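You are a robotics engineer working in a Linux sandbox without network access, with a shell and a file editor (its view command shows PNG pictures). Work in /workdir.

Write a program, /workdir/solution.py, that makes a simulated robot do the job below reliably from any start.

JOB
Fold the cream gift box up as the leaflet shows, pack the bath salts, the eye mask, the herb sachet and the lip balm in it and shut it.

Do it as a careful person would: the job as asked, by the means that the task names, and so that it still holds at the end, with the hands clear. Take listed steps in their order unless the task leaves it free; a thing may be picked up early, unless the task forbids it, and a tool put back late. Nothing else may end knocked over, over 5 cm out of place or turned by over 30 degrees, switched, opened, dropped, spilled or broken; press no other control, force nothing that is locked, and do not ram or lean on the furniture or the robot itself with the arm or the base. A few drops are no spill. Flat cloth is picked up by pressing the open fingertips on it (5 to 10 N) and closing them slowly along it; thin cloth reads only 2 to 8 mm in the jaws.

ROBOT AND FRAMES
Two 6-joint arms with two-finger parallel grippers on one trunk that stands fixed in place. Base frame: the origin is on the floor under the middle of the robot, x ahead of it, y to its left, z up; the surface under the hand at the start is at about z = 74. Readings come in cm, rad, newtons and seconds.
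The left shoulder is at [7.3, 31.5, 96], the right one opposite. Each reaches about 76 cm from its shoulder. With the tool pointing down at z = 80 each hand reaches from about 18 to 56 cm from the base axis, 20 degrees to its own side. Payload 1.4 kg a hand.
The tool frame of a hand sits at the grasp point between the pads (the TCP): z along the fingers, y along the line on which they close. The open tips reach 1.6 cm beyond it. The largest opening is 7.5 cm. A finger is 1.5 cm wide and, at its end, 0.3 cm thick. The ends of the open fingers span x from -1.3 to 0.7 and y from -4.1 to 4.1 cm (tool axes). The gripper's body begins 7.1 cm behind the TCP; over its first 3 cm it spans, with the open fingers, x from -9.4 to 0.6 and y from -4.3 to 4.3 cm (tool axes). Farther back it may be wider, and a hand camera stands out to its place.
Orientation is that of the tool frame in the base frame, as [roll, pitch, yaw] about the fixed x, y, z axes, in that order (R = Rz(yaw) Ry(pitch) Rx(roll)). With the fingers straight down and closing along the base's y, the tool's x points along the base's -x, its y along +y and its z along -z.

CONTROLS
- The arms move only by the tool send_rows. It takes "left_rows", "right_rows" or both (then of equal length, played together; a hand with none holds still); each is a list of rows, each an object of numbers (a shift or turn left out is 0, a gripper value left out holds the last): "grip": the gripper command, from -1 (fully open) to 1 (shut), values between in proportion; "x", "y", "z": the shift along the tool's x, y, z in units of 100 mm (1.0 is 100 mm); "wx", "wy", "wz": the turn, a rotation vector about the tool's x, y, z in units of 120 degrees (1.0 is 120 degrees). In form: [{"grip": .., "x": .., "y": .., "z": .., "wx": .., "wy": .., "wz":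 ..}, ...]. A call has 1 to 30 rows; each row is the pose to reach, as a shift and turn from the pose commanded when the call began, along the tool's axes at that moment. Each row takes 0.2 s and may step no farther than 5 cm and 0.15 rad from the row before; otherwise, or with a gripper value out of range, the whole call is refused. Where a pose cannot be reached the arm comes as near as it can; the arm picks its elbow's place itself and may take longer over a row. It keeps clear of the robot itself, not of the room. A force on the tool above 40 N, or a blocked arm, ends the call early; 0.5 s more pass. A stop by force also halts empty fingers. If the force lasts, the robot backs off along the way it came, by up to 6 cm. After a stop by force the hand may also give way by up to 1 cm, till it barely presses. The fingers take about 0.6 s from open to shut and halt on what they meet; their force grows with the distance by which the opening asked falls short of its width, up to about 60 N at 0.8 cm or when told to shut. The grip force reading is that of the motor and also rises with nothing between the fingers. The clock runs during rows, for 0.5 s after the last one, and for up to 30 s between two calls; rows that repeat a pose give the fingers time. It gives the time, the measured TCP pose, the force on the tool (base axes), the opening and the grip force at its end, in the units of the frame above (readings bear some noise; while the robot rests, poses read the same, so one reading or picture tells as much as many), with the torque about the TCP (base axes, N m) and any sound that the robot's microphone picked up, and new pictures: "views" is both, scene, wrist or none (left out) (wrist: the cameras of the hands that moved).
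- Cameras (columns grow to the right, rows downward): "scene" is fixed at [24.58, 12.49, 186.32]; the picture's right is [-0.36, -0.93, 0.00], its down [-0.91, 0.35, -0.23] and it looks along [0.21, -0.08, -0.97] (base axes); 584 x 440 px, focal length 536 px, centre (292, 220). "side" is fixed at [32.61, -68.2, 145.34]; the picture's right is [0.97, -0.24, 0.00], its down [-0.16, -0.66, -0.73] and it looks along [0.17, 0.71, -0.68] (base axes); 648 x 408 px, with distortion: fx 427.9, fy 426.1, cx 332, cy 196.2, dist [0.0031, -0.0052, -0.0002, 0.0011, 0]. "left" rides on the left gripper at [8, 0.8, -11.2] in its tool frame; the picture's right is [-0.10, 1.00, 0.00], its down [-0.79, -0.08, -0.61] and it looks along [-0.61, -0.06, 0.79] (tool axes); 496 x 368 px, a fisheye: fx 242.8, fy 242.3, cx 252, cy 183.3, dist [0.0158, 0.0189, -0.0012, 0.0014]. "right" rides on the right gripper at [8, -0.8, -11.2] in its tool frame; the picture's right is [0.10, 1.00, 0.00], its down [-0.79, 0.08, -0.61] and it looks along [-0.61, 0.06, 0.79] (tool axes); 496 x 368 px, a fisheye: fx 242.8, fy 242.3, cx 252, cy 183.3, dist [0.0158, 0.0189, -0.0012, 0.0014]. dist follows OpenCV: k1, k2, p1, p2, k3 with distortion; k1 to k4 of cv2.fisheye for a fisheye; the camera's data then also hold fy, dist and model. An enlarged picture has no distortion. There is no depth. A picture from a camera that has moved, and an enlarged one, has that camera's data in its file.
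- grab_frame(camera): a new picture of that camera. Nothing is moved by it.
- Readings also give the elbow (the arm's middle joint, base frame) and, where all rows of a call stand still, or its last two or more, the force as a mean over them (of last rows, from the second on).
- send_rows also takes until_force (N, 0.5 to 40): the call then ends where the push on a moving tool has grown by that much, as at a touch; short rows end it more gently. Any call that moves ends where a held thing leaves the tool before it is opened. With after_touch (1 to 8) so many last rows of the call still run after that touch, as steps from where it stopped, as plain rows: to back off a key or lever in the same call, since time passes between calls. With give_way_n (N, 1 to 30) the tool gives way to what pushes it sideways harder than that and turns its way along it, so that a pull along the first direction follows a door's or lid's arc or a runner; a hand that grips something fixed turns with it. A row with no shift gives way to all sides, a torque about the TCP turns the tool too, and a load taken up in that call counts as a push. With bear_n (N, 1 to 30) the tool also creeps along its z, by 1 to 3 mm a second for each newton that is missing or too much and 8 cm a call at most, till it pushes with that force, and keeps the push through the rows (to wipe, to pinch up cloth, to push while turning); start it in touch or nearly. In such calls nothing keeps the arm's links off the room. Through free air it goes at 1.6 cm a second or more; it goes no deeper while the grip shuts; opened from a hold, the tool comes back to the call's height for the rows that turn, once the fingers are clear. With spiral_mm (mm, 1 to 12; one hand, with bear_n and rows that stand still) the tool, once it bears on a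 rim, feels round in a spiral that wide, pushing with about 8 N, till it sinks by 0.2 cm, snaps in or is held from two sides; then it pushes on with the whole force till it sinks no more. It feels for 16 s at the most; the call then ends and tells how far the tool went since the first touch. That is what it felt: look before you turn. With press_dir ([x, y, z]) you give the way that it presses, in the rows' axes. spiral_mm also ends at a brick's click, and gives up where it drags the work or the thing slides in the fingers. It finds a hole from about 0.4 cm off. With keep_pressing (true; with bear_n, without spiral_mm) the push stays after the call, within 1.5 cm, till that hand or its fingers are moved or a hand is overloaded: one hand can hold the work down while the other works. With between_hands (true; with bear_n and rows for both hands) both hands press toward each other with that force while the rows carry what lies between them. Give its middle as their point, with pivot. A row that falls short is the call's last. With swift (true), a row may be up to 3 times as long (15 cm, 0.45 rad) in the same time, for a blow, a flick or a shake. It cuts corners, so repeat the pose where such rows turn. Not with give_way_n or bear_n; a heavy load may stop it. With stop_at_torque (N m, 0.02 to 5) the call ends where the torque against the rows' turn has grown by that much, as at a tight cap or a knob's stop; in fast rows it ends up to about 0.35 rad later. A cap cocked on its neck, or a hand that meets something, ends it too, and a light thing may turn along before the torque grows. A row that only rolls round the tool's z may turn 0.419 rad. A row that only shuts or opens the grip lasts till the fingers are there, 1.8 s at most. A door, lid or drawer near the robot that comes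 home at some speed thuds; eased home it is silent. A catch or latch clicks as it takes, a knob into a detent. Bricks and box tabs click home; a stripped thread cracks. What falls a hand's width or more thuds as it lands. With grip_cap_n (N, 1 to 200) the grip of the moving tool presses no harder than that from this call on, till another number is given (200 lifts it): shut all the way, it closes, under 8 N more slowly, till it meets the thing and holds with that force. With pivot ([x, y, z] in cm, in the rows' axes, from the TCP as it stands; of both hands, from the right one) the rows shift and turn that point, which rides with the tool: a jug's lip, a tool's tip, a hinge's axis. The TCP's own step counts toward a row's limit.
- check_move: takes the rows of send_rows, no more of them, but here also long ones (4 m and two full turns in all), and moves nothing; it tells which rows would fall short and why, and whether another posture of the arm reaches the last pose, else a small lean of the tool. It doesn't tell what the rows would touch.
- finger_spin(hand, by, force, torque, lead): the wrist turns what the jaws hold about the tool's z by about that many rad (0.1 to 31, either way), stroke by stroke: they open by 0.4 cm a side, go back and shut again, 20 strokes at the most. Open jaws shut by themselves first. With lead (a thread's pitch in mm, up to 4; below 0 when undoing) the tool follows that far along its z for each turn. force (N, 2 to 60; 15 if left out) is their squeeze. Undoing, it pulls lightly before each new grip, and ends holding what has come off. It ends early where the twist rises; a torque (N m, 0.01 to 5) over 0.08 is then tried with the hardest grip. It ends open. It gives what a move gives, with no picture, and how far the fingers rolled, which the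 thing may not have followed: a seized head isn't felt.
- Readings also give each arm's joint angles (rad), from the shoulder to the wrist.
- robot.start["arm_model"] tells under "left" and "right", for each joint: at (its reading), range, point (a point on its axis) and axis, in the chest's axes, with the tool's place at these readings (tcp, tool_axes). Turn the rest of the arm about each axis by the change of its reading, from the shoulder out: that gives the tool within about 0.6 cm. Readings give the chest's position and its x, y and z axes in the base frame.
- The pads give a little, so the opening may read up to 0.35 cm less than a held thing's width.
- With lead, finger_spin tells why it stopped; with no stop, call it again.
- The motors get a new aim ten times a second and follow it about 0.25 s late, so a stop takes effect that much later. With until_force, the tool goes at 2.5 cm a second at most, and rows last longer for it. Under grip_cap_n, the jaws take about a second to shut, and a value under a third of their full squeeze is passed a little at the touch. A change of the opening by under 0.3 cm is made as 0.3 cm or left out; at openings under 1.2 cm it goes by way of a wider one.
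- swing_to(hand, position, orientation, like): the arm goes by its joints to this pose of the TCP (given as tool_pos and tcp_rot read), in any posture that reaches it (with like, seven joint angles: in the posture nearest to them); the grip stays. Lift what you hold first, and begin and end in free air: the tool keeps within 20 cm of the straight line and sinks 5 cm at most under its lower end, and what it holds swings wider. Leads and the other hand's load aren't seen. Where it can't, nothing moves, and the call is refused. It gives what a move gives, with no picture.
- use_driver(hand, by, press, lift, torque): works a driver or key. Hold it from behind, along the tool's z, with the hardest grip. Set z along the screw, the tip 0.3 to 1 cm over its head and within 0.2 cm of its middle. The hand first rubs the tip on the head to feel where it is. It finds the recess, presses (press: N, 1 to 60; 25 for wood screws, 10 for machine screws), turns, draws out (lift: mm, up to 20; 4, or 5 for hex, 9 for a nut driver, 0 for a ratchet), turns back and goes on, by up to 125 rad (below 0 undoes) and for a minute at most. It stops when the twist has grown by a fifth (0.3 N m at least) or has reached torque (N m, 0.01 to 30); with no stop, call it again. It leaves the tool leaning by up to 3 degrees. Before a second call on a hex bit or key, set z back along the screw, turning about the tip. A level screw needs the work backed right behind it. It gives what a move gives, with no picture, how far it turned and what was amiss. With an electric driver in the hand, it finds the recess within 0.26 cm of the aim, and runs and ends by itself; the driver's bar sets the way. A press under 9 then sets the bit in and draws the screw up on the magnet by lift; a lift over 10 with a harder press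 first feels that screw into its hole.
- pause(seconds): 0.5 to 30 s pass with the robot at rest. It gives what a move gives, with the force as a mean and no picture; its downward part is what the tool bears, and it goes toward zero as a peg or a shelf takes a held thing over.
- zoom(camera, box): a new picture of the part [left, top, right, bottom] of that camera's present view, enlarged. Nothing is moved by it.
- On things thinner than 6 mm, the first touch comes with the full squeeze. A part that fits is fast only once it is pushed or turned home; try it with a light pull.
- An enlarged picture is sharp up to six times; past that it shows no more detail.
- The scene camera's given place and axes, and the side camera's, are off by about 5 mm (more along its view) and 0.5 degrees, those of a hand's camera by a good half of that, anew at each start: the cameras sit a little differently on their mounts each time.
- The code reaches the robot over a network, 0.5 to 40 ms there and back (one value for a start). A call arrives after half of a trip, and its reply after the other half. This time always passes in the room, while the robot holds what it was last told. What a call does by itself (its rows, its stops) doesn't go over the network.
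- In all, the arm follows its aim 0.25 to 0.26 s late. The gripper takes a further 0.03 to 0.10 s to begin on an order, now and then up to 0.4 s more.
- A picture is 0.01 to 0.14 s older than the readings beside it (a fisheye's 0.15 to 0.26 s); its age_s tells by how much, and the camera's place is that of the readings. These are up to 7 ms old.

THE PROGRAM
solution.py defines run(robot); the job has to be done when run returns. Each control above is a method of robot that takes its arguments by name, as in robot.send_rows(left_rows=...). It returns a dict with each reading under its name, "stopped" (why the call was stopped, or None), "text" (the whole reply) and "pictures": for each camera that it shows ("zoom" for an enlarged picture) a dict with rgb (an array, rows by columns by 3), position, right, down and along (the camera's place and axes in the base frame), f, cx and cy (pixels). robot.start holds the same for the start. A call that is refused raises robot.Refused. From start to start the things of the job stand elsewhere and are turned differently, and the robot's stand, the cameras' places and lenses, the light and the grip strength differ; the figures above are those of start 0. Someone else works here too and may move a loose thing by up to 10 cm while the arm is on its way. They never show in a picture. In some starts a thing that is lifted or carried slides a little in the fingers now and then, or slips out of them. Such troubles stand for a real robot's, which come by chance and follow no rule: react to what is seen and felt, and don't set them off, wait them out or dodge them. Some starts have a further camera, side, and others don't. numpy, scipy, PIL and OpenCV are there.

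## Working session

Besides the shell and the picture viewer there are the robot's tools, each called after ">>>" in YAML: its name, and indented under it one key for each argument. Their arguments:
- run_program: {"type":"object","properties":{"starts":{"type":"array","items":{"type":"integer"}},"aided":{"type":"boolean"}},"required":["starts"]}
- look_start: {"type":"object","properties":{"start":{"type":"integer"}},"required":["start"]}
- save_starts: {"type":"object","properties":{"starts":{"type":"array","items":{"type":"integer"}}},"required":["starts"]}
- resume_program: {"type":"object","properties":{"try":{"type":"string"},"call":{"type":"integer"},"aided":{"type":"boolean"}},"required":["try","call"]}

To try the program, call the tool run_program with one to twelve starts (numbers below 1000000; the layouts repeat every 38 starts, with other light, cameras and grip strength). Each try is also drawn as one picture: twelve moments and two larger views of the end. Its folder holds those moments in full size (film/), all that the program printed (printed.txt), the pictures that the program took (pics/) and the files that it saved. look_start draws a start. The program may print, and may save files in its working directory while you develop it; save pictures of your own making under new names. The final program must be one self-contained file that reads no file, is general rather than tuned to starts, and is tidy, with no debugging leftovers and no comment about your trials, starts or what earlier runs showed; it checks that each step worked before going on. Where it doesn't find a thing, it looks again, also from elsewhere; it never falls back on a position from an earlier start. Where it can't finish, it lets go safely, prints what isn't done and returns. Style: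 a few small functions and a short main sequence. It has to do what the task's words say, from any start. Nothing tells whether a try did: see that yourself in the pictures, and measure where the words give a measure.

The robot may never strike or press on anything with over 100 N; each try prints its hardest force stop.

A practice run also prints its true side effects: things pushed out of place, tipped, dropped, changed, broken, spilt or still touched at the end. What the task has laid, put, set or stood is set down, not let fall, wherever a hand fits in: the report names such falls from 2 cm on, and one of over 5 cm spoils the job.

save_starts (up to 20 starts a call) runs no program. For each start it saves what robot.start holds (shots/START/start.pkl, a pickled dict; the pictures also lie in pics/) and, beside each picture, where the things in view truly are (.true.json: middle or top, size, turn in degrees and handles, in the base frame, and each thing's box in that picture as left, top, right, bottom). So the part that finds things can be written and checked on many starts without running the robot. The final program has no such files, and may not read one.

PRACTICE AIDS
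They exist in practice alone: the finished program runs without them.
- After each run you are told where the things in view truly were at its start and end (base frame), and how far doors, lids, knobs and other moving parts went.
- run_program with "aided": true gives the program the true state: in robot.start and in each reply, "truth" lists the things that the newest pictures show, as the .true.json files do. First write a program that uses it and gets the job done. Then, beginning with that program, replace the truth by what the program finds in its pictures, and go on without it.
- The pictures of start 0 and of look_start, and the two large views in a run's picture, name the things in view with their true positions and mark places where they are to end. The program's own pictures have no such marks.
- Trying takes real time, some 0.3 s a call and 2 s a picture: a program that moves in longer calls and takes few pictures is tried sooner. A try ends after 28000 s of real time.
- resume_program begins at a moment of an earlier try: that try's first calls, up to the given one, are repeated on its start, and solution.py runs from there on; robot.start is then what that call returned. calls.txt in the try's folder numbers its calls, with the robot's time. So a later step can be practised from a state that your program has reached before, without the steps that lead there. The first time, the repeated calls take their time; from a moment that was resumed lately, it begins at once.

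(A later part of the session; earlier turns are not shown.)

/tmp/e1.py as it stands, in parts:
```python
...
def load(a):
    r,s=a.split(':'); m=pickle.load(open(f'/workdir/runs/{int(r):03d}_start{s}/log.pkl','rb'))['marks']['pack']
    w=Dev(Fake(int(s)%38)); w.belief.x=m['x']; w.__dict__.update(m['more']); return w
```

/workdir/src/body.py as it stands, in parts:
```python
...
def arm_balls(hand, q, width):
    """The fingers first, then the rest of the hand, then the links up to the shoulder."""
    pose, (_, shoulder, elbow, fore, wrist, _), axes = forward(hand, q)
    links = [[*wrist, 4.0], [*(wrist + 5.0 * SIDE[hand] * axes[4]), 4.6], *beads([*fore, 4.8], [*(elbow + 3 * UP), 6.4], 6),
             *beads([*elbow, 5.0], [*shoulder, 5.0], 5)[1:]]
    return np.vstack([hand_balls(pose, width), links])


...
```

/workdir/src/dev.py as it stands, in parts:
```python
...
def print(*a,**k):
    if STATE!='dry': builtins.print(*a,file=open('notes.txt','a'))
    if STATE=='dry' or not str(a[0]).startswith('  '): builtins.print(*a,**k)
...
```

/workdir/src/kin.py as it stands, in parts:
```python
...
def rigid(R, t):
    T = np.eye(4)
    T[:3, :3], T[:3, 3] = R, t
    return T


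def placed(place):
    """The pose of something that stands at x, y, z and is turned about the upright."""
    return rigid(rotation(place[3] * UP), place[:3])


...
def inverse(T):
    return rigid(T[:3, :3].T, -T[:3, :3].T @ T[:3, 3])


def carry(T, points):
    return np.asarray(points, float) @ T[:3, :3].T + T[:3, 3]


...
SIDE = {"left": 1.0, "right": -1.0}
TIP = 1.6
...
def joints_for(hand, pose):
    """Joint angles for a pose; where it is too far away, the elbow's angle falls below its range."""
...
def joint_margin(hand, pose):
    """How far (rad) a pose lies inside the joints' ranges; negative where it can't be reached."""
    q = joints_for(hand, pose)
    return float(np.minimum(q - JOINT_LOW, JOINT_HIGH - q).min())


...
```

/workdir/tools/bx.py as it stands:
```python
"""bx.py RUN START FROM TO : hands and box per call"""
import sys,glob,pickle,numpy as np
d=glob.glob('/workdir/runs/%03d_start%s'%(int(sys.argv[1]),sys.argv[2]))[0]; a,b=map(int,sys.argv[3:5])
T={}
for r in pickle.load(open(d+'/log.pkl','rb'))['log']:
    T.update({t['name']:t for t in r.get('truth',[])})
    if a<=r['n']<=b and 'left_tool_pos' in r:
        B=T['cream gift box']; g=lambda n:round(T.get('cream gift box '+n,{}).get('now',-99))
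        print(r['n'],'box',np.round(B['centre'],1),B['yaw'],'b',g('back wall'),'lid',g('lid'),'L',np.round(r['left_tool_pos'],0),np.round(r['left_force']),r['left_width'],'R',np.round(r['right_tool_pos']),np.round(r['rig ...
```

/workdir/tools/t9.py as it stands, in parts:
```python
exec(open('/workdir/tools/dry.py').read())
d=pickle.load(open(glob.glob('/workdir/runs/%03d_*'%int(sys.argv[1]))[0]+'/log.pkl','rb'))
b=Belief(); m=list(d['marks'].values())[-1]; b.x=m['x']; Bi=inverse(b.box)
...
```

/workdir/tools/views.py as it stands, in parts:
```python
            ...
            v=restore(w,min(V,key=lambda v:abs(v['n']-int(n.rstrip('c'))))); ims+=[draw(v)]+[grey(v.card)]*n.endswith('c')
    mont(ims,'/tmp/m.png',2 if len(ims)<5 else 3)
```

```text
truly, at the start (base frame, cm): cream gift box middle [35.2, -18.2, 74.1], turned 172.0 degrees; bath salts middle [32.5, 29.2, 76.2], turned -164.0 degrees; cream gift box inside top [35.2, -18.4, 74.3], turned 172.0 degrees; eye mask middle [33.8, 21.7, 76.1], turned -169.0 degrees; herb sachet middle [37.3, 6.9, 76.1], turned -170.0 degrees; lip balm middle [35.9, 14.4, 76.2], turned -163.0 degrees; cream gift box right front ear middle [25.7, -6.3, 74.1], turned to -0.0 degrees (shut 90.0, open 0.0); gift board middle [35.1, 18.1, 74.6], turned -167.0 degrees; cream gift box right side middle [24.2, -16.7, 74.1], turned to 0.0 degrees (shut 90.0, open 0.0); cream gift box front wall middle [36.7, -8.0, 74.1], turned to -0.0 degrees (shut 90.0, open 0.0); cream gift box wall top middle [37.1, -5.2, 74.1], turned to -0.0 degrees (shut 90.0, open 0.0); cream gift box inner wall middle [37.4, -2.5, 74.1], turned to 0.0 degrees (shut 90.0, open 0.0); cream gift box right back ear middle [22.8, -26.9, 74.1], turned to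 0.0 degrees (shut 90.0, open 0.0); cream gift box left front ear middle [47.7, -9.4, 74.1], turned to -0.0 degrees (shut 90.0, open 0.0); cream gift box back wall middle [33.7, -28.5, 74.1], turned to -0.0 degrees (shut 90.0, open 0.0); cream gift box left side middle [46.2, -19.8, 74.1], turned to 0.0 degrees (shut 90.0, open 0.0)
truly, at the end (base frame, cm): cream gift box middle [41.1, -10.0, 74.1], turned 179.0 degrees; bath salts middle [37.2, -13.4, 75.3], turned 177.0 degrees; cream gift box inside top [41.1, -10.2, 74.3], turned 179.0 degrees; eye mask middle [37.1, -6.8, 75.2], turned 178.0 degrees; lip balm middle [44.9, -7.3, 75.3], turned -1.0 degrees; cream gift box right back ear middle [35.0, -17.5, 76.6], turned to 89.5 degrees (shut 90.0, open 0.0); gift board middle [35.1, 18.1, 74.6], turned -167.0 degrees; cream gift box back wall middle [40.9, -18.0, 76.6], turned to 87.6 degrees (shut 90.0, open 0.0); cream gift box left back ear middle [46.9, -17.8, 76.6], turned to 89.5 degrees (shut 90.0, open 0.0); cream gift box right lid wing middle [32.8, -10.3, 76.8], turned to 87.9 degrees (shut 90.0, open 0.0); cream gift box right side middle [32.5, -9.8, 76.6], turned to 89.7 degrees (shut 90.0, open 0.0); cream gift box lid middle [41.1, -10.7, 78.7], turned to 95.0 degrees (shut 90.0, open 0.0); cream gift box left lid wing middle [49.4, -10.7, 76.8], turned to 88.7 degrees (shut 90.0, open 0.0)
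truly, parts that move: cream gift box right front ear turns from 90 (shut) to 0 (open) degrees: -0 at the start, -10.2 to 151.8 on the way, 89.6 at the end; cream gift box right side turns from 90 (shut) to 0 (open) degrees: 0 at the start, 0 to 139.4 on the way, 89.7 at the end; cream gift box front wall turns from 90 (shut) to 0 (open) degrees: -0 at the start, -5.7 to 90.6 on the way, 89.5 at the end; cream gift box wall top turns from 90 (shut) to 0 (open) degrees: -0 at the start, -0.3 to 80.7 on the way, 80.2 at the end; cream gift box inner wall turns from 90 (shut) to 0 (open) degrees: 0 at the start, 0 to 127.7 on the way, 98.9 at the end; cream gift box right back ear turns from 90 (shut) to 0 (open) degrees: 0 at the start, -10.2 to 151.2 on the way, 89.5 at the end; cream gift box left front ear turns from 90 (shut) to 0 (open) degrees: -0 at the start, -8.9 to 138.6 on the way, 89.6 at the end; cream gift box back wall turns from 90 (shut) to 0 (open) degrees: -0 at the start, -1.7 to 90.5 on the way, 87.6 at the end
The box is folded, packed and shut.

start 522: the program ran to its end; ended at 1392 s after 775 calls; force stops 0; side effects: none; picture: runs/106_start522/film.png
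truly, at the start (base frame, cm): cream gift box middle [47.2, -3.9, 74.1], turned 174.0 degrees; bath salts middle [41.8, 20.5, 76.2], turned -20.0 degrees; cream gift box inside top [47.2, -4.1, 74.3], turned 174.0 degrees; eye mask middle [45.2, 27.3, 76.1], turned -25.0 degrees; herb sachet middle [51.2, 41.3, 76.1], turned -26.0 degrees; lip balm middle [47.8, 34.5, 76.2], turned -19.0 degrees; cream gift box right side middle [36.1, -2.8, 74.1], turned to 0.0 degrees (shut 90.0, open 0.0); cream gift box right back ear middle [35.1, -13.1, 74.1], turned to 0.0 degrees (shut 90.0, open 0.0); cream gift box right front ear middle [37.1, 7.6, 74.1], turned to -0.0 degrees (shut 90.0, open 0.0); cream gift box right lid wing middle [35.2, -23.4, 74.1], turned to 0.0 degrees (shut 90.0, open 0.0); cream gift box back wall middle [46.2, -14.2, 74.1], turned to -0.0 degrees (shut 90.0, open 0.0); cream gift box front wall middle [48.2, 6.4, 74.1], turned to -0.0 degrees (shut 90.0, open 0.0); cream gift box wall top middle [48.4, 9.2, 74.1], turned to -0.0 degrees (shut 90.0, open 0.0); cream gift box lid middle [45.2, -24.0, 74.1], turned to 0.0 degrees (shut 90.0, open 0.0); cream gift box inner wall middle [48.7, 11.9, 74.1], turned to 0.0 degrees (shut 90.0, open 0.0); cream gift box left side middle [58.2, -5.0, 74.1], turned to 0.0 degrees (shut 90.0, open 0.0)
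truly, at the end (base frame, cm): cream gift box middle [42.2, -8.7, 74.1], turned 143.0 degrees; bath salts middle [46.6, -8.3, 75.3], turned -38.0 degrees; cream gift box inside top [42.1, -8.9, 74.3], turned 143.0 degrees; eye mask middle [43.4, -13.3, 75.2], turned -38.0 degrees; herb sachet middle [41.1, -4.0, 75.2], turned -39.0 degrees; lip balm middle [37.5, -9.2, 75.3], turned -38.0 degrees; gift board middle [46.3, 31.0, 74.6], turned -23.0 degrees; cream gift box left back ear middle [42.3, -18.4, 76.6], turned to 89.5 degrees (shut 90.0, open 0.0); cream gift box back wall middle [37.4, -15.1, 76.6], turned to 87.6 degrees (shut 90.0, open 0.0); cream gift box right back ear middle [32.9, -11.2, 76.6], turned to 89.5 degrees (shut 90.0, open 0.0); cream gift box lid middle [41.8, -9.3, 78.7], turned to 95.0 degrees (shut 90.0, open 0.0); cream gift box left lid wing middle [48.5, -14.1, 76.8], turned to 88.6 degrees (shut 90.0, open 0.0); cream gift box left side middle [49.1, -14.0, 76.6], turned to 89.7 degrees (shut 90.0, open 0.0); cream gift box right lid wing middle [35.4, -4.1, 76.8], turned to 88.4 degrees (shut 90.0, open 0.0); cream gift box right side middle [35.4, -3.5, 76.6], turned to 89.7 degrees (shut 90.0, open 0.0)
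truly, parts that move: cream gift box right side turns from 90 (shut) to 0 (open) degrees: 0 at the start, 0 to 135.9 on the way, 89.7 at the end; cream gift box right back ear turns from 90 (shut) to 0 (open) degrees: 0 at the start, -3 to 150.2 on the way, 89.5 at the end; cream gift box right front ear turns from 90 (shut) to 0 (open) degrees: -0 at the start, -3 to 151 on the way, 89.6 at the end; cream gift box right lid wing turns from 90 (shut) to 0 (open) degrees: 0 at the start, 0 to 152.6 on the way, 88.4 at the end; cream gift box back wall turns from 90 (shut) to 0 (open) degrees: -0 at the start, -1.7 to 90.5 on the way, 87.6 at the end; cream gift box front wall turns from 90 (shut) to 0 (open) degrees: -0 at the start, -4.2 to 90.5 on the way, 89.5 at the end; cream gift box wall top turns from 90 (shut) to 0 (open) degrees: -0 at the start, -0.2 to 81.6 on the way, 81.2 at the end; cream gift box lid turns from 90 (shut) to 0 (open) degrees: 0 at the start, -0.7 to 95 on the way, 95 at the end
The box is folded, packed and shut.

start 523: the program ran to its end; ended at 1472 s after 865 calls; force stops 0; side effects: none; picture: runs/106_start523/film.png
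truly, at the start (base frame, cm): cream gift box middle [35.6, -18.7, 74.1], turned -175.0 degrees; bath salts middle [34.0, 14.2, 76.2], turned -88.0 degrees; cream gift box inside top [35.6, -18.9, 74.3], turned -175.0 degrees; eye mask middle [41.6, 13.7, 76.1], turned -93.0 degrees; herb sachet middle [56.8, 13.4, 76.1], turned -94.0 degrees; lip balm middle [49.2, 13.9, 76.2], turned -87.0 degrees; cream gift box front wall middle [34.7, -8.3, 74.1], turned to -0.0 degrees (shut 90.0, open 0.0); cream gift box right side middle [24.5, -19.6, 74.1], turned to -0.0 degrees (shut 90.0, open 0.0); cream gift box back wall middle [36.5, -29.0, 74.1], turned to -0.0 degrees (shut 90.0, open 0.0); cream gift box left side middle [46.7, -17.7, 74.1], turned to 0.0 degrees (shut 90.0, open 0.0); cream gift box wall top middle [34.5, -5.6, 74.1], turned to -0.0 degrees (shut 90.0, open 0.0); cream gift box right front ear middle [23.6, -9.2, 74.1], turned to -0.0 degrees (shut 90.0, open 0.0); cream gift box right back ear middle [25.4, -29.9, 74.1], turned to 0.0 degrees (shut 90.0, open 0.0); cream gift box left front ear middle [45.8, -7.3, 74.1], turned to -0.0 degrees (shut 90.0, open 0.0); cream gift box inner wall middle [34.2, -2.8, 74.1], turned to 0.0 degrees (shut 90.0, open 0.0); cream gift box left back ear middle [47.5, -28.0, 74.1], turned to 0.0 degrees (shut 90.0, open 0.0)
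truly, at the end (base frame, cm): cream gift box middle [41.8, -8.7, 74.1], turned 142.0 degrees; bath salts middle [46.0, -8.8, 75.3], turned 141.0 degrees; cream gift box inside top [41.7, -8.8, 74.3], turned 142.0 degrees; herb sachet middle [43.1, -13.8, 75.2], turned -38.0 degrees; cream gift box left back ear middle [41.8, -18.3, 76.6], turned to 89.4 degrees (shut 90.0, open 0.0); cream gift box back wall middle [36.9, -15.0, 76.6], turned to 87.6 degrees (shut 90.0, open 0.0); cream gift box right back ear middle [32.5, -11.0, 76.6], turned to 89.4 degrees (shut 90.0, open 0.0); cream gift box lid middle [41.4, -9.2, 78.7], turned to 95.0 degrees (shut 90.0, open 0.0); cream gift box left lid wing middle [48.0, -14.1, 76.8], turned to 88.1 degrees (shut 90.0, open 0.0); gift board middle [45.4, 14.0, 74.6], turned -91.0 degrees; cream gift box left side middle [48.6, -14.0, 76.6], turned to 89.7 degrees (shut 90.0, open 0.0); cream gift box right lid wing middle [35.0, -4.0, 76.8], turned to 87.9 degrees (shut 90.0, open 0.0); cream gift box right side middle [35.0, -3.4, 76.6], turned to 89.7 degrees (shut 90.0, open 0.0)
truly, parts that move: cream gift box front wall turns from 90 (shut) to 0 (open) degrees: -0 at the start, -3 to 92.1 on the way, 89.5 at the end; cream gift box right side turns from 90 (shut) to 0 (open) degrees: -0 at the start, -0 to 138.3 on the way, 89.7 at the end; cream gift box back wall turns from 90 (shut) to 0 (open) degrees: -0 at the start, -1.4 to 90.5 on the way, 87.6 at the end; cream gift box left side turns from 90 (shut) to 0 (open) degrees: 0 at the start, 0 to 136.7 on the way, 89.7 at the end; cream gift box wall top turns from 90 (shut) to 0 (open) degrees: -0 at the start, -0.2 to 80.4 on the way, 80.2 at the end; cream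 gift box right front ear turns from 90 (shut) to 0 (open) degrees: -0 at the start, -7.8 to 148.2 on the way, 89.6 at the end; cream gift box right back ear turns from 90 (shut) to 0 (open) degrees: 0 at the start, -7.8 to 147.9 on the way, 89.4 at the end; cream gift box left front ear turns from 90 (shut) to 0 (open) degrees: -0 at the start, -4.6 to 132.3 on the way, 89.6 at the end
The box is folded, packed and shut.
```

```bash
cd /workdir && cp solution.py old/solution_106.py && cp -r src old/src_106 && ls runs/106_start514 && ls runs/106_start514/pics | wc -l && grep -n -i "stop\|force" runs/106_start514/calls.txt | head -20; sed -n 1,8p runs/106_start514/calls.txt
```

```text
calls.txt
film
film.png
pics
printed.txt
solution.py
388
1 4.3 s send_rows
2 9.2 s send_rows
3 14.0 s send_rows
4 15.0 s pause
5 15.0 s grab_frame
6 15.0 s zoom
7 18.2 s send_rows
8 19.2 s pause
```

View /workdir/runs/106_start515/film.png

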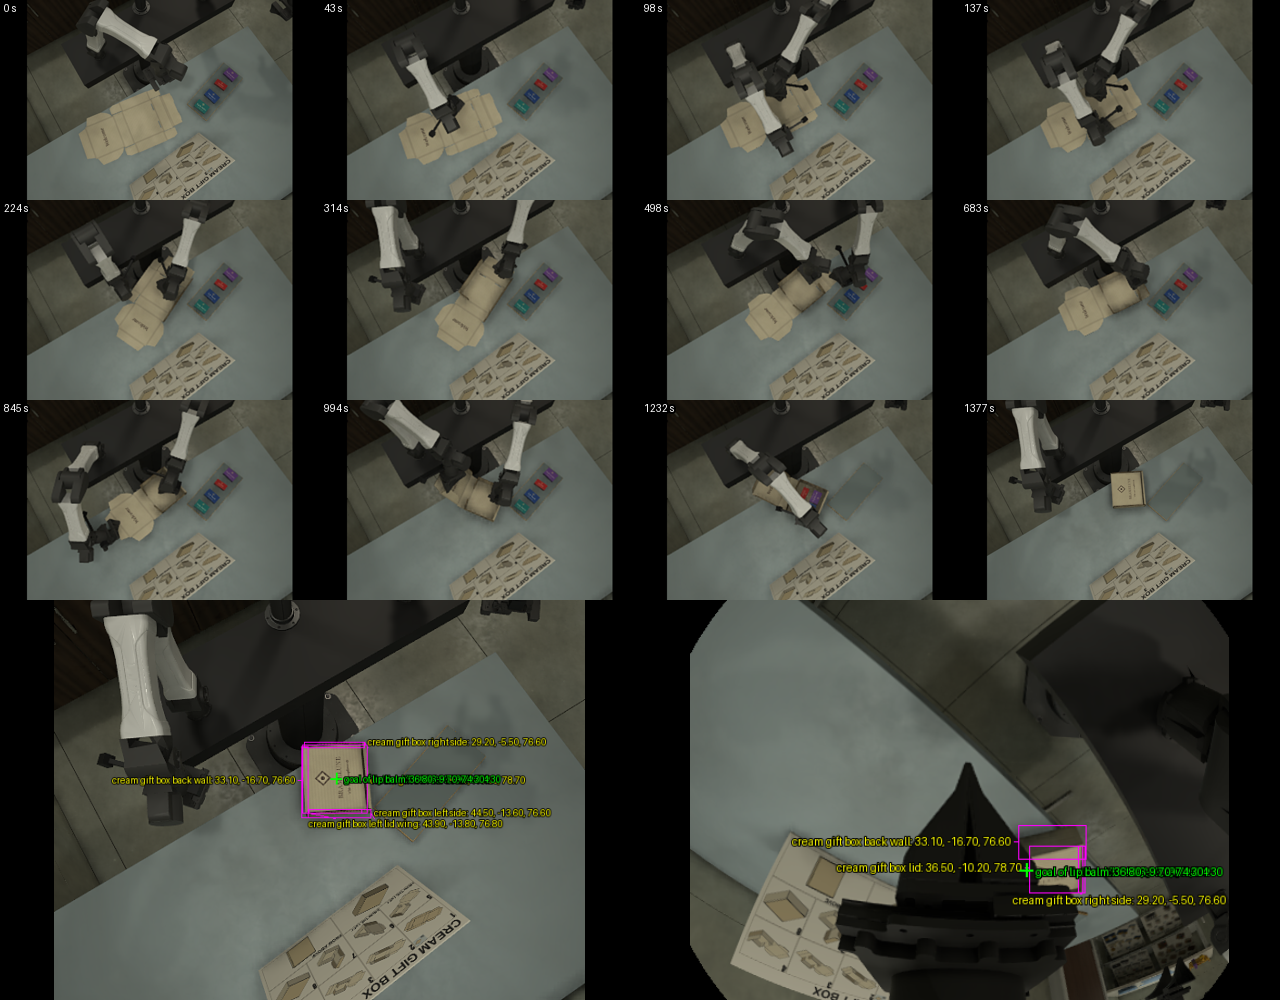

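```bash
cd /workdir && ls runs/106_start515/pics | tail -30 | tr '\n' ' '; cat > tools/packed.py <<'EOF'
"""packed.py RUN: for each start, the zoom before shutting and the last one"""
import sys,glob,cv2,numpy as np
tiles=[]
for d in sorted(glob.glob('/workdir/runs/%03d_*'%int(sys.argv[1]))):
    z=sorted(glob.glob(d+'/pics/*zoom*.png'),key=lambda p:int(p.split('/')[-1].split('_')[0]))
    def colour(p):
        h=cv2.cvtColor(cv2.imread(p),cv2.COLOR_BGR2HSV).astype(int); m=(h[...,1]>90)&(h[...,2]>50)&((h[...,0]>60)|(h[...,0]<6)); return m.mean()
    best=max(z[-int(sys.argv[2]) if sys.argv[2:] else -8:],key=colour)
    t=[]
    for p in(best,z[-1]):
        im=cv2.imread(p); H,W=im.shape[:2]; s=int(H*.36); t.append(cv2.resize(im[H//2-s:H//2+s,W//2-s:W//2+s],(250,250),interpolation=cv2.INTER_AREA))
    t=np.hstack(t); cv2.putText(t,d.split('start')[-1],(4,18),0,.6,(0,255,255),2); tiles.append(t)
while len(tiles)%3: tiles.append(tiles[0]*0)
cv2.imwrite('/tmp/m.png',np.vstack([np.hstack(tiles[i:i+3]) for i in range(0,len(tiles),3)]))
EOF
python3 tools/packed.py 106; grep -n swing_to runs/106_start514/calls.txt | tr '\n' ' '; cat runs/106_start514/printed.txt
```

```text
763_zoom.json 763_zoom.png 765_zoom.json 765_zoom.png 766_right.json 766_right.png 776_right.json 776_right.png 777_zoom.json 777_zoom.png 780_zoom.json 780_zoom.png 781_left.json 781_left.png 784_zoom.json 784_zoom.png 785_right.json 785_right.png 816_zoom.json 816_zoom.png 817_left.json 817_left.png 850_zoom.json 850_zoom.png 852_zoom.json 852_zoom.png 853_left.json 853_left.png 863_zoom.json 863_zoom.png 401:401 705.9 s swing_to 404:404 708.7 s swing_to 407:407 711.3 s swing_to 408:408 712.0 s swing_to 411:411 715.1 s swing_to 459:459 792.3 s swing_to 462:462 795.5 s swing_to 500:500 854.2 s swing_to 503:503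 857.4 s swing_to 546:546 921.0 s swing_to 559:559 935.9 s swing_to 562:562 939.0 s swing_to 693:693 1215.8 s swing_to 848:848 1425.2 s swing_to 851:851 1428.4 s swing_to 864:864 1461.2 s swing_to Taking it up again: a move was stopped: row 2 (row 2: the arm would meet the other arm; short by 1.3 cm and 0.07 rad)
The box is folded, packed and shut.
```

View /tmp/m.png

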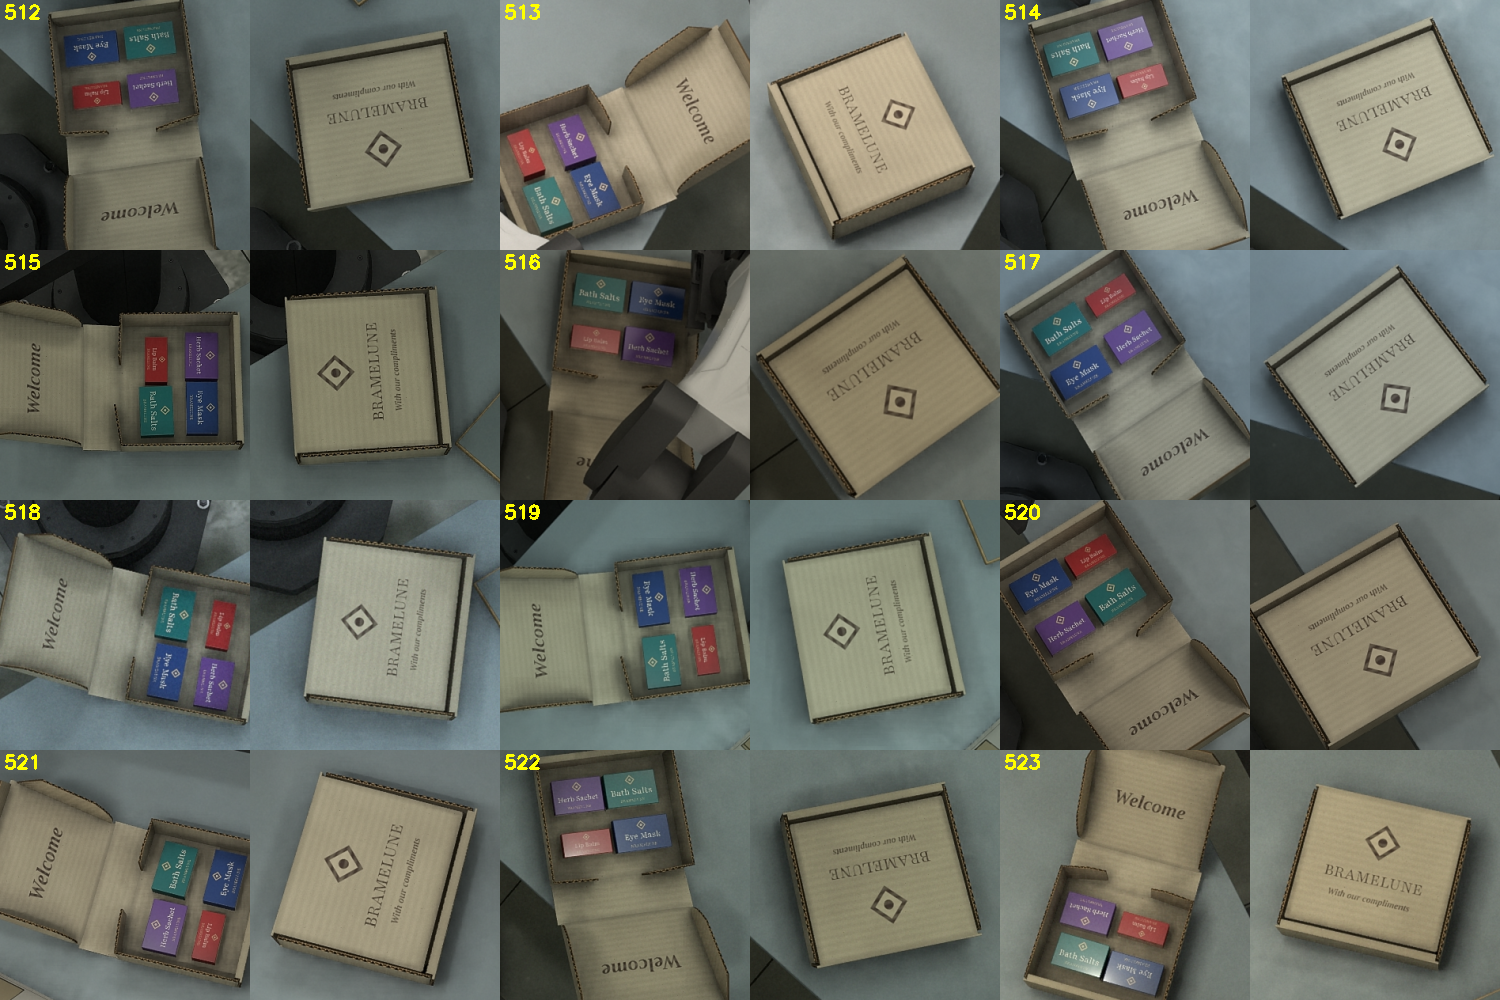

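```bash
cd /workdir && for s in 420 425; do echo "--- $s"; grep -B5 -A3 "isn't as it was left" runs/105_start$s/notes.txt | cut -c1-250; done; for s in 424 425; do echo "--- $s"; grep -B8 -A1 "Taking it up again: a move" runs/105_start$s/notes.txt | cut -c1-200; done; echo 442;  grep -B4 "Taking it up" runs/105_start442/notes.txt | cut -c1-200
```

```text
--- 420
     718 84>90 48>36 [-2.    6.42  7.24] lack [0.   0.25 0.06] F [ 0.  -0.1  4.7]
     719 87>90 49>41 [-2.    6.15  7.07] lack [0.   0.03 0.11] F [-0.  -0.4  4.9]
     720 91>90 50>48 [-1.97  5.88  6.88] lack [-0.03 -0.18  0.14] F [ 0.  -0.1  5.1]
     724 87>90 68>62 90>62 [-2.06 -5.45 10.75] lack [ 0.06 -0.31 -0.29] F [-6.5  4.7 -0.7]
  locate 727 [0.0, 0.88, 0.0, 0.88, 0.0, 0.88] moved inf left [ 0.18  0.77 -0.08] off -0.7 -0.6 -0.5 top=77(81) inner=102(98) bE+=86(90) bE-=83(90)
Taking it up again: the box isn't as it was left
  locate 736 [0.98] moved 0.5 off -0.9 -0.9 -0.5 top=77(81) inner=102(98)
  locate 736 [0.98] moved 0.1 off -0.9 -0.9 -0.6 top=77(81) inner=102(98)
  locate 739 [0.99, 0.99] moved 0.1 left [0.12 0.18 0.2 ] off -0.8 -0.9 -0.6 top=77(81) inner=102(98)
--- 425
     750 84>90 48>36 [0.45 6.56 6.91] lack [-0.45  0.11  0.39] F [0.  0.4 4.8]
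     751 87>90 49>42 [0.46 6.34 6.8 ] lack [-0.46 -0.16  0.38] F [0.  0.9 4.9]
     752 91>90 50>47 [0.45 6.08 6.66] lack [-0.45 -0.37  0.36] F [-0.   1.6  4.9]
     756 87>63 68>26 90>114 [-0.07 -5.81 10.84] lack [ 0.07  0.05 -0.38] F [ 5.  -6.3  2.4]
  locate 759 [0.53, 0.03, 0.89, 0.21, 0.88, 0.23] moved 5.5 left [-0.71  4.39  0.9 ] off 0.4 -0.1 -0.1 fE+=85(90) b=86(46) lid=76(23) flap=64(114) wing-=94(89) fE-=85(90)
Taking it up again: the box isn't as it was left
  locate 765 [0.78, 0.78] moved 0.2 off 0.4 0.1 -0.3 fE+=85(90) b=54(45) lid=49(23) flap=62(76) wing-=93(89) fE-=85(90)
  locate 765 [0.96] moved 0.1 off 0.5 0.1 -0.1 fE+=85(90) flap=64(76) wing-=93(89) fE-=85(90)
  locate 768 [0.96, 0.98] moved 0.1 left [ 0.07  0.11 -0.1 ] off 0.4 0.1 -0.3 fE+=85(90) b=39(46) lid=32(23) flap=68(76) wing-=94(89) fE-=85(90)
--- 424
  look 381 expected  | off -1.0 0.2 -0.1 
  slid True [ 37.   -12.    73.99 190.01] [ 37.11 -12.04  73.99 189.95]
  plan 3.2 at [ 37.11 -12.04 189.95] right ('side-', 0, 0, 1, 42) pin [-2.5   9.91] [ 0.63 -0.11  0.77] [ 0.7  0.6 -0.5] 0.8s
  locate 385 [0.99, 0.97] moved 0.0 left [-0.02  0.07  0.18] off -1.0 0.2 0.0 
  locate 391 [0.98, 0.97] moved 0.2 right [ 0.13 -0.18  0.05] off -1.0 0.2 -0.0 
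     397 82>82 0>-0 [-8.81  0.81  1.88] lack [-0.1   0.09  0.1 ] F [0. 0. 0.]
     399 82>82 42>41 [-8.77  3.86  6.02] lack [-0.15  0.07  0.18] F [0. 0. 0.]
  !! 403 right hand out of reach, approached as far as the arm can row 2 (row 2: the arm would meet the other arm; short by 0.3 cm and 0.035 rad)
Taking it up again: a move was stopped: row 2 (row 2: the arm would meet the other arm; short by 0.3 cm and 0.035 rad)
  !! 406 left hand out of reach, approached as far as the arm can row 2 (row 2: the arm would meet the other arm; short by 0.8 cm and 0.0 rad)
--- 425
  locate 370 [0.96, 0.96] moved 0.0 right [ 0.02 -0.01 -0.  ] off 0.5 0.1 -0.2 s+=85(80)
  look 370 expected f=42 top=2 inner=61 | off 0.5 0.1 -0.2 s+=85(80) f=45(44) top=2(1) inner=61(62)
  plan 2.9 at [ 36.47 -12.35 189.81] right ('side-', 0, 0, 1, 42) pin [-2.5   9.91] [ 0.63 -0.11  0.77] [ 0.7  0.6 -0.5] 1.0s
  locate 373 [0.99, 0.96] moved 0.1 left [-0.14  0.05 -0.1 ] off 0.4 0.1 -0.2 s+=85(80)
  locate 379 [0.98, 0.93] moved 0.1 right [ 0.09 -0.13  0.08] off 0.4 0.2 -0.2 s+=85(80)
     382 81>80 0>-0 [-8.86  1.05  1.86] lack [-0.08 -0.15  0.12] F [0. 0. 0.]
     384 81>82 42>42 [-8.82  4.    6.03] lack [-0.12 -0.08  0.17] F [0. 0. 0.]
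  !! 388 right hand out of reach, approached as far as the arm can row 2 (row 2: the arm would meet the other arm; short by 0.6 cm and 0.087 rad)
Taking it up again: a move was stopped: row 2 (row 2: the arm would meet the other arm; short by 0.6 cm and 0.087 rad)
  !! 391 left hand out of reach, approached as far as the arm can row 1 (row 1: the arm would meet the other arm; short by 0.7 cm and 0.0 rad)
442
  locate 292 [0.99, 0.97] moved 0.1 right [-0.3   0.19  0.22] off -0.7 0.5 -0.1 
     296 82>81 0>-0 [8.66 0.56 1.66] lack [ 0.23 -0.02  0.13] F [0. 0. 0.]
  !! 297 stopped stopped in row 9 (right hand): the held thing left the tool; the commanded pose is now the measured one
     300 82>82 42>0 [ 9.   -2.67  6.99] lack [-0.11 -0.06  0.03] F [0. 0. 0.]
Taking it up again: the left arm can't reach that far
--
  locate 334 [0.98, 0.95] moved 0.1 left [-0.1  -0.28  0.11] off -0.7 0.3 0.1 
  locate 340 [0.98, 0.92] moved 0.1 right [-0.18  0.04  0.14] off -0.7 0.4 -0.1 f=5(0)
     344 79>78 0>0 [8.75 0.57 1.66] lack [ 0.22 -0.04  0.12] F [0. 0. 0.]
     346 79>79 42>42 [ 8.85 -2.77  7.01] lack [0.11 0.04 0.01] F [0. 0. 0.]
Taking it up again: the left arm can't reach that far
```

```bash
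cd /workdir && cat tools/tr.py | head -20; python3 tools/tr.py 105 425 750 757 back,lid,flap; python3 tools/tr.py 105 420 719 725 back,lid,flap; python3 tools/bx.py 105 425 751 757; python3 tools/bx.py 105 420 719 725; grep -h -A1 " 91>.* 50>" runs/10[345]_*/notes.txt | grep -v "^--" | awk '{print $2,$3,$4}' | paste - - | cut -c1-60 | tr '\n' ';'
```

```text
"""tr.py RUN START FROM TO names : true angles when they change"""
import sys,glob,pickle,numpy as np
d=glob.glob('/workdir/runs/%03d_start%s'%(int(sys.argv[1]),sys.argv[2]))[0]; a,b=map(int,sys.argv[3:5])
S={'s+':'right side','s-':'left side','fE+':'right front ear','fE-':'left front ear','bE+':'right back ear','bE-':'left back ear','f':'front wall','top':'wall top','inner':'inner wall','b':'back wall','lid':'lid','w+':'right lid wing','w-':'left lid wing','flap':'lid flap'}
last=None;T={}
for r in pickle.load(open(d+'/log.pkl','rb'))['log']:
    T.update({t['name']:t for t in r.get('truth',[])})
    if not a<=r['n']<=b: continue
    v=np.array([T.get('cream gift box '+S[k],{}).get('now',np.nan) for k in sys.argv[5].split(',')])
    if last is None or np.abs(v-last).max()>float(sys.argv[6] if len(sys.argv)>6 else 2):
        B=T['cream gift box']; print(r['n'],v.round(0),np.round(B['centre'],1),B['yaw'],B.get('tilt',''),'F',r.get('left_force'),r.get('right_force'),r.get('left_width'),r.get('right_width')); last=v
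751 box [ 37.7 -10.3  74.1] 165.0 b 90 lid 42 L [39. -2. 79.] [-2.  4.  2.] 0.0 R [ 35. -17.  82.] [-4. -4.  2.] 0.0
752 box [ 37.7 -10.2  74.1] 165.0 b 90 lid 47 L [39. -2. 79.] [-3.  3.  2.] 0.0 R [ 35. -17.  82.] [-1. -5.  2.] 0.0
753 box [37.9 -8.8 74.1] 166.0 b 90 lid 35 L [39.  1. 80.] [ 3. -3. -2.] 0.0 R [ 35. -16.  82.] [-3. -3.  2.] 0.0
754 box [37.9 -8.8 74.1] 166.0 b 90 lid 27 L [38. -6. 91.] [-3.  7. -1.] 0.0 R [ 35. -16.  83.] [-2. -5.  5.] 0.0
755 box [38.5 -7.3 74.1] 165.0 b 77 lid 27 L [38. -7. 92.] [-1.  3.  2.] 7.36 R [ 35. -16.  83.] [-2. -4.  1.] 0.0
756 box [38.7 -5.4 74.1] 168.0 b 63 lid 26 L [38. -6. 86.] [ 5. -6.  2.] 7.36 R [ 36. -16.  82.] [-2. -2.  2.] 0.0
757 box [38.7 -5.4 74.1] 168.0 b 46 lid 23 L [38. -6. 86.] [ 3. -4.  2.] 7.36 R [ 34. -21.  79.] [ 0. -0.  2.] 0.0
719 box [42.8 -8.3 74.1] 140.0 b 90 lid 41 L [50. -3. 78.] [ 1.  0. -2.] 0.0 R [ 40. -15.  83.] [-5. -2.  3.] 0.0
720 box [42.8 -8.3 74.1] 140.0 b 90 lid 48 L [50. -3. 78.] [ 2. -0. -1.] 0.0 R [ 40. -15.  83.] [-5. -2.  4.] 0.0
721 box [42.8 -8.3 74.1] 140.0 b 90 lid 48 L [52. -0. 79.] [-9.  3.  1.] 0.0 R [ 40. -15.  83.] [-5. -2.  4.] 0.0
722 box [42.8 -8.3 74.1] 140.0 b 90 lid 48 L [46. -7. 92.] [-5.  5. -1.] 0.0 R [ 40. -15.  83.] [-5. -2.  4.] 0.0
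723 box [42.8 -8.3 74.1] 140.0 b 90 lid 48 L [46. -7. 92.] [-1.  1. -0.] 7.4 R [ 40. -15.  83.] [-5. -2.  4.] 0.0
724 box [42.9 -8.3 74.1] 140.0 b 90 lid 62 L [47. -6. 86.] [-6.  5. -1.] 7.4 R [ 40. -15.  83.] [-4. -2.  2.] 0.0
725 box [42.9 -8.3 74.1] 140.0 b 90 lid 62 L [47. -6. 86.] [-2.  1.  2.] 7.4 R [ 37. -18.  79.] [2. 1. 2.] 0.0
91>90 50>62 [0.47	87>90 68>66 90>59;91>90 50>58 [-1.79	87>90 68>68 90>62;91>87 50>54 [-1.92	87>90 68>65 90>62;91>90 50>53 [-2.07	87>90 68>65 90>60;91>89 50>60 [-2.01	87>90 68>65 90>60;91>87 50>58 [-1.99	87>90 68>64 90>60;91>90 50>52 [0.11	87>90 68>64 90>61;91>90 50>56 [-2.08	87>90 68>64 90>60;91>90 50>49 [-2.09	87>90 68>59 90>61;91>90 50>52 [-2.13	87>90 68>61 90>61;91>90 50>58 [0.52	87>90 68>65 90>63;91>85 50>62 [-1.99	87>86 68>68 90>60;91>90 50>56 [-2.04	87>90 68>66 90>61;91>90 50>56 [2.74	91>87 50>60 [2.74;87>86 68>71 90>57	91>85 50>63 [0.21;87>85 68>74 90>72	91>90 50>52 [0.2;87>90 68>65 90>60	91>32 50>80 [1.51;91>34 50>79 [1.68	87>17 68>59 90>130;91>90 50>48 [-1.86	87>90 68>65 90>62;91>90 50>55 [-2.	87>90 68>64 90>61;91>88 50>64 [-2.05	87>90 68>66 90>61;91>90 50>65 [0.36	87>90 68>66 90>61;91>90 50>48 [-1.91	87>90 68>62 90>60;91>90 50>48 [-1.97	87>90 68>62 90>62;91>90 50>54 [-0.02	87>90 68>65 90>62;91>90 50>53 [-1.96	87>90 68>67 90>62;91>90 50>51 [-2.02	87>90 68>65 90>62;91>90 50>47 [0.45	87>63 68>26 90>114;91>90 50>49 [0.44	87>90 68>63 90>76;91>90 50>52 [-2.1	87>90 68>64 90>61;91>90 50>56 [-2.06	87>90 68>66 90>60;91>90 50>52 [0.06	87>90 68>61 90>62;91>90 50>52 [-2.06	87>90 68>65 90>61;91>90 50>54 [0.06	87>90 68>64 90>61;91>90 50>47 [0.05	87>88 68>55 90>57;91>90 50>49 [-1.95	87>90 68>60 90>60;Traceback (most recent call last):
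  File "/workdir/tools/tr.py", line 9, in <module>
    v=np.array([T.get('cream gift box '+S[k],{}).get('now',np.nan) for k in sys.argv[5].split(',')])
                                        ~^^^
KeyError: 'back'
Traceback (most recent call last):
  File "/workdir/tools/tr.py", line 9, in <module>
    v=np.array([T.get('cream gift box '+S[k],{}).get('now',np.nan) for k in sys.argv[5].split(',')])
                                        ~^^^
KeyError: 'back'
```

```bash
cd /workdir && export OMP_NUM_THREADS=1 OPENBLAS_NUM_THREADS=1 && cat > /tmp/g.py <<'EOF'
import sys,pickle,glob,numpy as np
sys.path.insert(0,'/workdir/old')
from solution_106 import *
np.set_printoptions(precision=2,suppress=True,linewidth=170)
def pose(r,h):
    R=Rotation.from_euler('xyz',r[h+'_tcp_rot']).as_matrix(); return rigid(R,r[h+'_tool_pos']+TIP*R[:,2])
for run,s,a,b in ((105,424,396,407),(105,425,381,392),(105,442,295,303),(105,442,344,350)):
    L=pickle.load(open(f'/workdir/runs/{run}_start{s}/log.pkl','rb'))['log']; print(s); T={}
    for r in L:
        T.update({t['name']:t for t in r.get('truth',[])})
        if a<=r['n']<=b and 'left_tcp_rot' in r:
            B={h:arm_balls(h,joints_for(h,pose(r,h)),r[h+'_width']) for h in SIDE}
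            g=cdist(B['left'][:,:3],B['right'][:,:3])-B['left'][:,3:]-B['right'][:,3]; k=np.unravel_index(g.argmin(),g.shape)
            t=T['cream gift box']; X=inverse(placed([*t['centre'][:2],74,np.radians(t['yaw'])]))
            print(' ',r['n'],f'gap {g.min():.1f}',int(k[0]),int(k[1]),'L',carry(X,pose(r,'left')[:3,3]),'R',carry(X,pose(r,'right')[:3,3]),'margin L %.2f'%joint_margin('left',pose(r,'left')),t['centre'],[v[12:50] for k,v in r.items() if 'out of reach' in k])
EOF
python3 /tmp/g.py
```

```text
424
  396 gap 1.1 48 51 L [-0.54 11.39  0.78] R [-8.84  0.53  1.94] margin L 0.32 [38.2, -12.3, 74.1] []
  397 gap 1.1 48 51 L [-0.54 11.39  0.78] R [-8.75  0.51  1.86] margin L 0.32 [38.2, -12.3, 74.1] []
  398 gap 3.2 36 32 L [-0.5   9.37  0.78] R [-8.61  1.87  5.98] margin L 0.32 [38.6, -14.3, 79.4] []
  399 gap 3.2 36 32 L [-0.5   9.37  0.78] R [-8.61  1.88  5.98] margin L 0.32 [38.6, -14.3, 79.4] []
  400 gap 3.5 29 32 L [-0.54 10.89  0.77] R [-8.83  1.15  4.08] margin L 0.32 [38.3, -12.8, 76.8] []
  401 gap 2.6 29 32 L [-1.18 11.21  2.1 ] R [-8.82  1.09  4.1 ] margin L 0.31 [38.3, -12.8, 76.8] []
  402 gap 2.1 47 53 L [ 1.64 11.4   3.56] R [-8.82  1.09  4.1 ] margin L 0.26 [38.3, -12.8, 76.8] []
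  403 gap 1.4 47 53 L [ 1.66 11.5   3.57] R [-8.71  0.87  3.66] margin L 0.26 [38.5, -12.7, 76.1] [': the arm would meet the other arm; sh']
  404 gap 1.4 47 53 L [ 1.66 11.5   3.56] R [-8.74  0.88  3.69] margin L 0.26 [38.5, -12.7, 76.1] []
  405 gap 1.1 47 53 L [ 1.71 11.63  3.78] R [-8.73  0.89  3.68] margin L 0.26 [38.5, -12.7, 76.1] []
  406 gap 0.7 47 53 L [ 2.45 10.96  3.86] R [-8.73  0.89  3.68] margin L 0.24 [38.5, -12.7, 76.1] [': the arm would meet the other arm; sh']
  407 gap 0.7 47 53 L [ 2.41 10.8   3.83] R [-8.73  0.89  3.68] margin L 0.24 [38.5, -12.7, 76.1] []
425
  381 gap 1.5 48 51 L [-1.31 10.65  0.44] R [-8.75  1.29  1.82] margin L 0.27 [36.1, -12.5, 74.2] []
  382 gap 1.4 48 51 L [-1.31 10.65  0.44] R [-8.62  1.31  1.78] margin L 0.27 [36.1, -12.5, 74.2] []
  383 gap 3.7 29 7 L [-1.36  8.64  0.44] R [-8.82  2.02  6.15] margin L 0.27 [36.4, -14.5, 79.4] []
  384 gap 3.7 29 7 L [-1.36  8.64  0.44] R [-8.82  2.03  6.16] margin L 0.27 [36.4, -14.5, 79.4] []
  385 gap 3.1 36 32 L [-1.29 10.24  0.43] R [-8.65  1.61  3.93] margin L 0.27 [36.2, -12.9, 76.7] []
  386 gap 2.6 29 32 L [-1.74 10.68  1.51] R [-8.61  1.6   3.97] margin L 0.26 [36.2, -12.9, 76.7] []
  387 gap 1.2 47 53 L [ 0.99 11.38  3.81] R [-8.62  1.6   3.98] margin L 0.20 [36.2, -12.9, 76.7] []
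  388 gap 0.7 47 53 L [ 1.3  11.65  4.01] R [-8.59  1.54  3.9 ] margin L 0.20 [36.5, -12.7, 76.5] [': the arm would meet the other arm; sh']
  389 gap 0.7 47 53 L [ 1.3  11.65  4.01] R [-8.62  1.57  3.92] margin L 0.20 [36.5, -12.7, 76.5] []
  390 gap 0.3 47 53 L [ 1.73 11.71  4.03] R [-8.6   1.58  3.91] margin L 0.19 [36.5, -12.7, 76.5] []
  391 gap 0.3 47 53 L [ 2.16 11.33  3.65] R [-8.6   1.58  3.91] margin L 0.19 [36.5, -12.7, 76.5] [': the arm would meet the other arm; sh']
  392 gap 0.4 47 53 L [ 2.16 11.29  3.54] R [-8.6   1.58  3.91] margin L 0.19 [36.5, -12.7, 76.5] []
442
  295 gap 6.2 30 29 L [ 2.98 -8.51  0.74] R [9.19 0.38 1.66] margin L 0.27 [45.6, -29.0, 74.2] []
  296 gap 7.2 30 29 L [ 2.99 -8.51  0.74] R [8.85 0.45 1.63] margin L 0.27 [45.6, -29.0, 74.2] []
  297 gap 1.4 44 37 L [ 2.68 -8.2   2.03] R [ 8.84 -2.67  6.64] margin L 0.29 [45.5, -29.0, 74.2] []
  298 gap 1.2 47 46 L [ 3.11 -8.61  0.67] R [ 8.86 -2.56  6.64] margin L 0.30 [45.5, -28.9, 74.2] []
  299 gap 0.2 47 46 L [ 3.24 -8.58  0.65] R [ 9.01 -3.07  7.06] margin L 0.29 [45.5, -28.9, 74.2] []
  300 gap 0.2 47 46 L [ 3.25 -8.58  0.65] R [ 9.04 -3.17  7.09] margin L 0.30 [45.5, -28.9, 74.2] []
  301 gap 4.9 30 36 L [ 3.25 -8.58  0.65] R [ 8.86 -0.68  4.78] margin L 0.30 [45.5, -28.9, 74.2] []
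  302 gap 4.6 30 36 L [ 2.46 -8.1   1.95] R [ 8.86 -0.67  4.78] margin L 0.24 [45.5, -28.9, 74.2] []
  303 gap 4.7 30 36 L [ 2.44 -8.16  1.93] R [ 8.87 -0.51  4.78] margin L 0.21 [45.5, -28.9, 74.2] []
442
  344 gap 2.6 44 36 L [ 0.64 -8.51  0.42] R [8.88 0.46 1.69] margin L 0.19 [43.0, -24.6, 74.2] []
  345 gap 2.0 44 30 L [ 0.69 -6.48  0.41] R [ 9.01 -1.26  7.09] margin L 0.19 [42.7, -22.6, 79.4] []
  346 gap 2.0 44 30 L [ 0.69 -6.48  0.41] R [ 9.   -1.27  7.09] margin L 0.19 [42.7, -22.6, 79.4] []
  347 gap 1.8 44 33 L [ 0.7  -8.11  0.41] R [ 8.87 -0.3   4.63] margin L 0.19 [43.0, -24.2, 76.8] []
  348 gap 1.2 44 46 L [ 0.17 -7.67  1.61] R [ 8.9  -0.3   4.62] margin L 0.19 [43.0, -24.2, 76.8] []
  349 gap 1.2 44 46 L [-0.19 -7.64  1.77] R [ 8.81 -0.25  4.58] margin L 0.19 [42.9, -24.1, 76.7] []
  350 gap 0.6 44 46 L [-0.1  -8.4   2.94] R [ 8.83 -0.18  4.57] margin L 0.20 [42.9, -24.0, 76.7] [': the arm would meet the other arm; sh']
```

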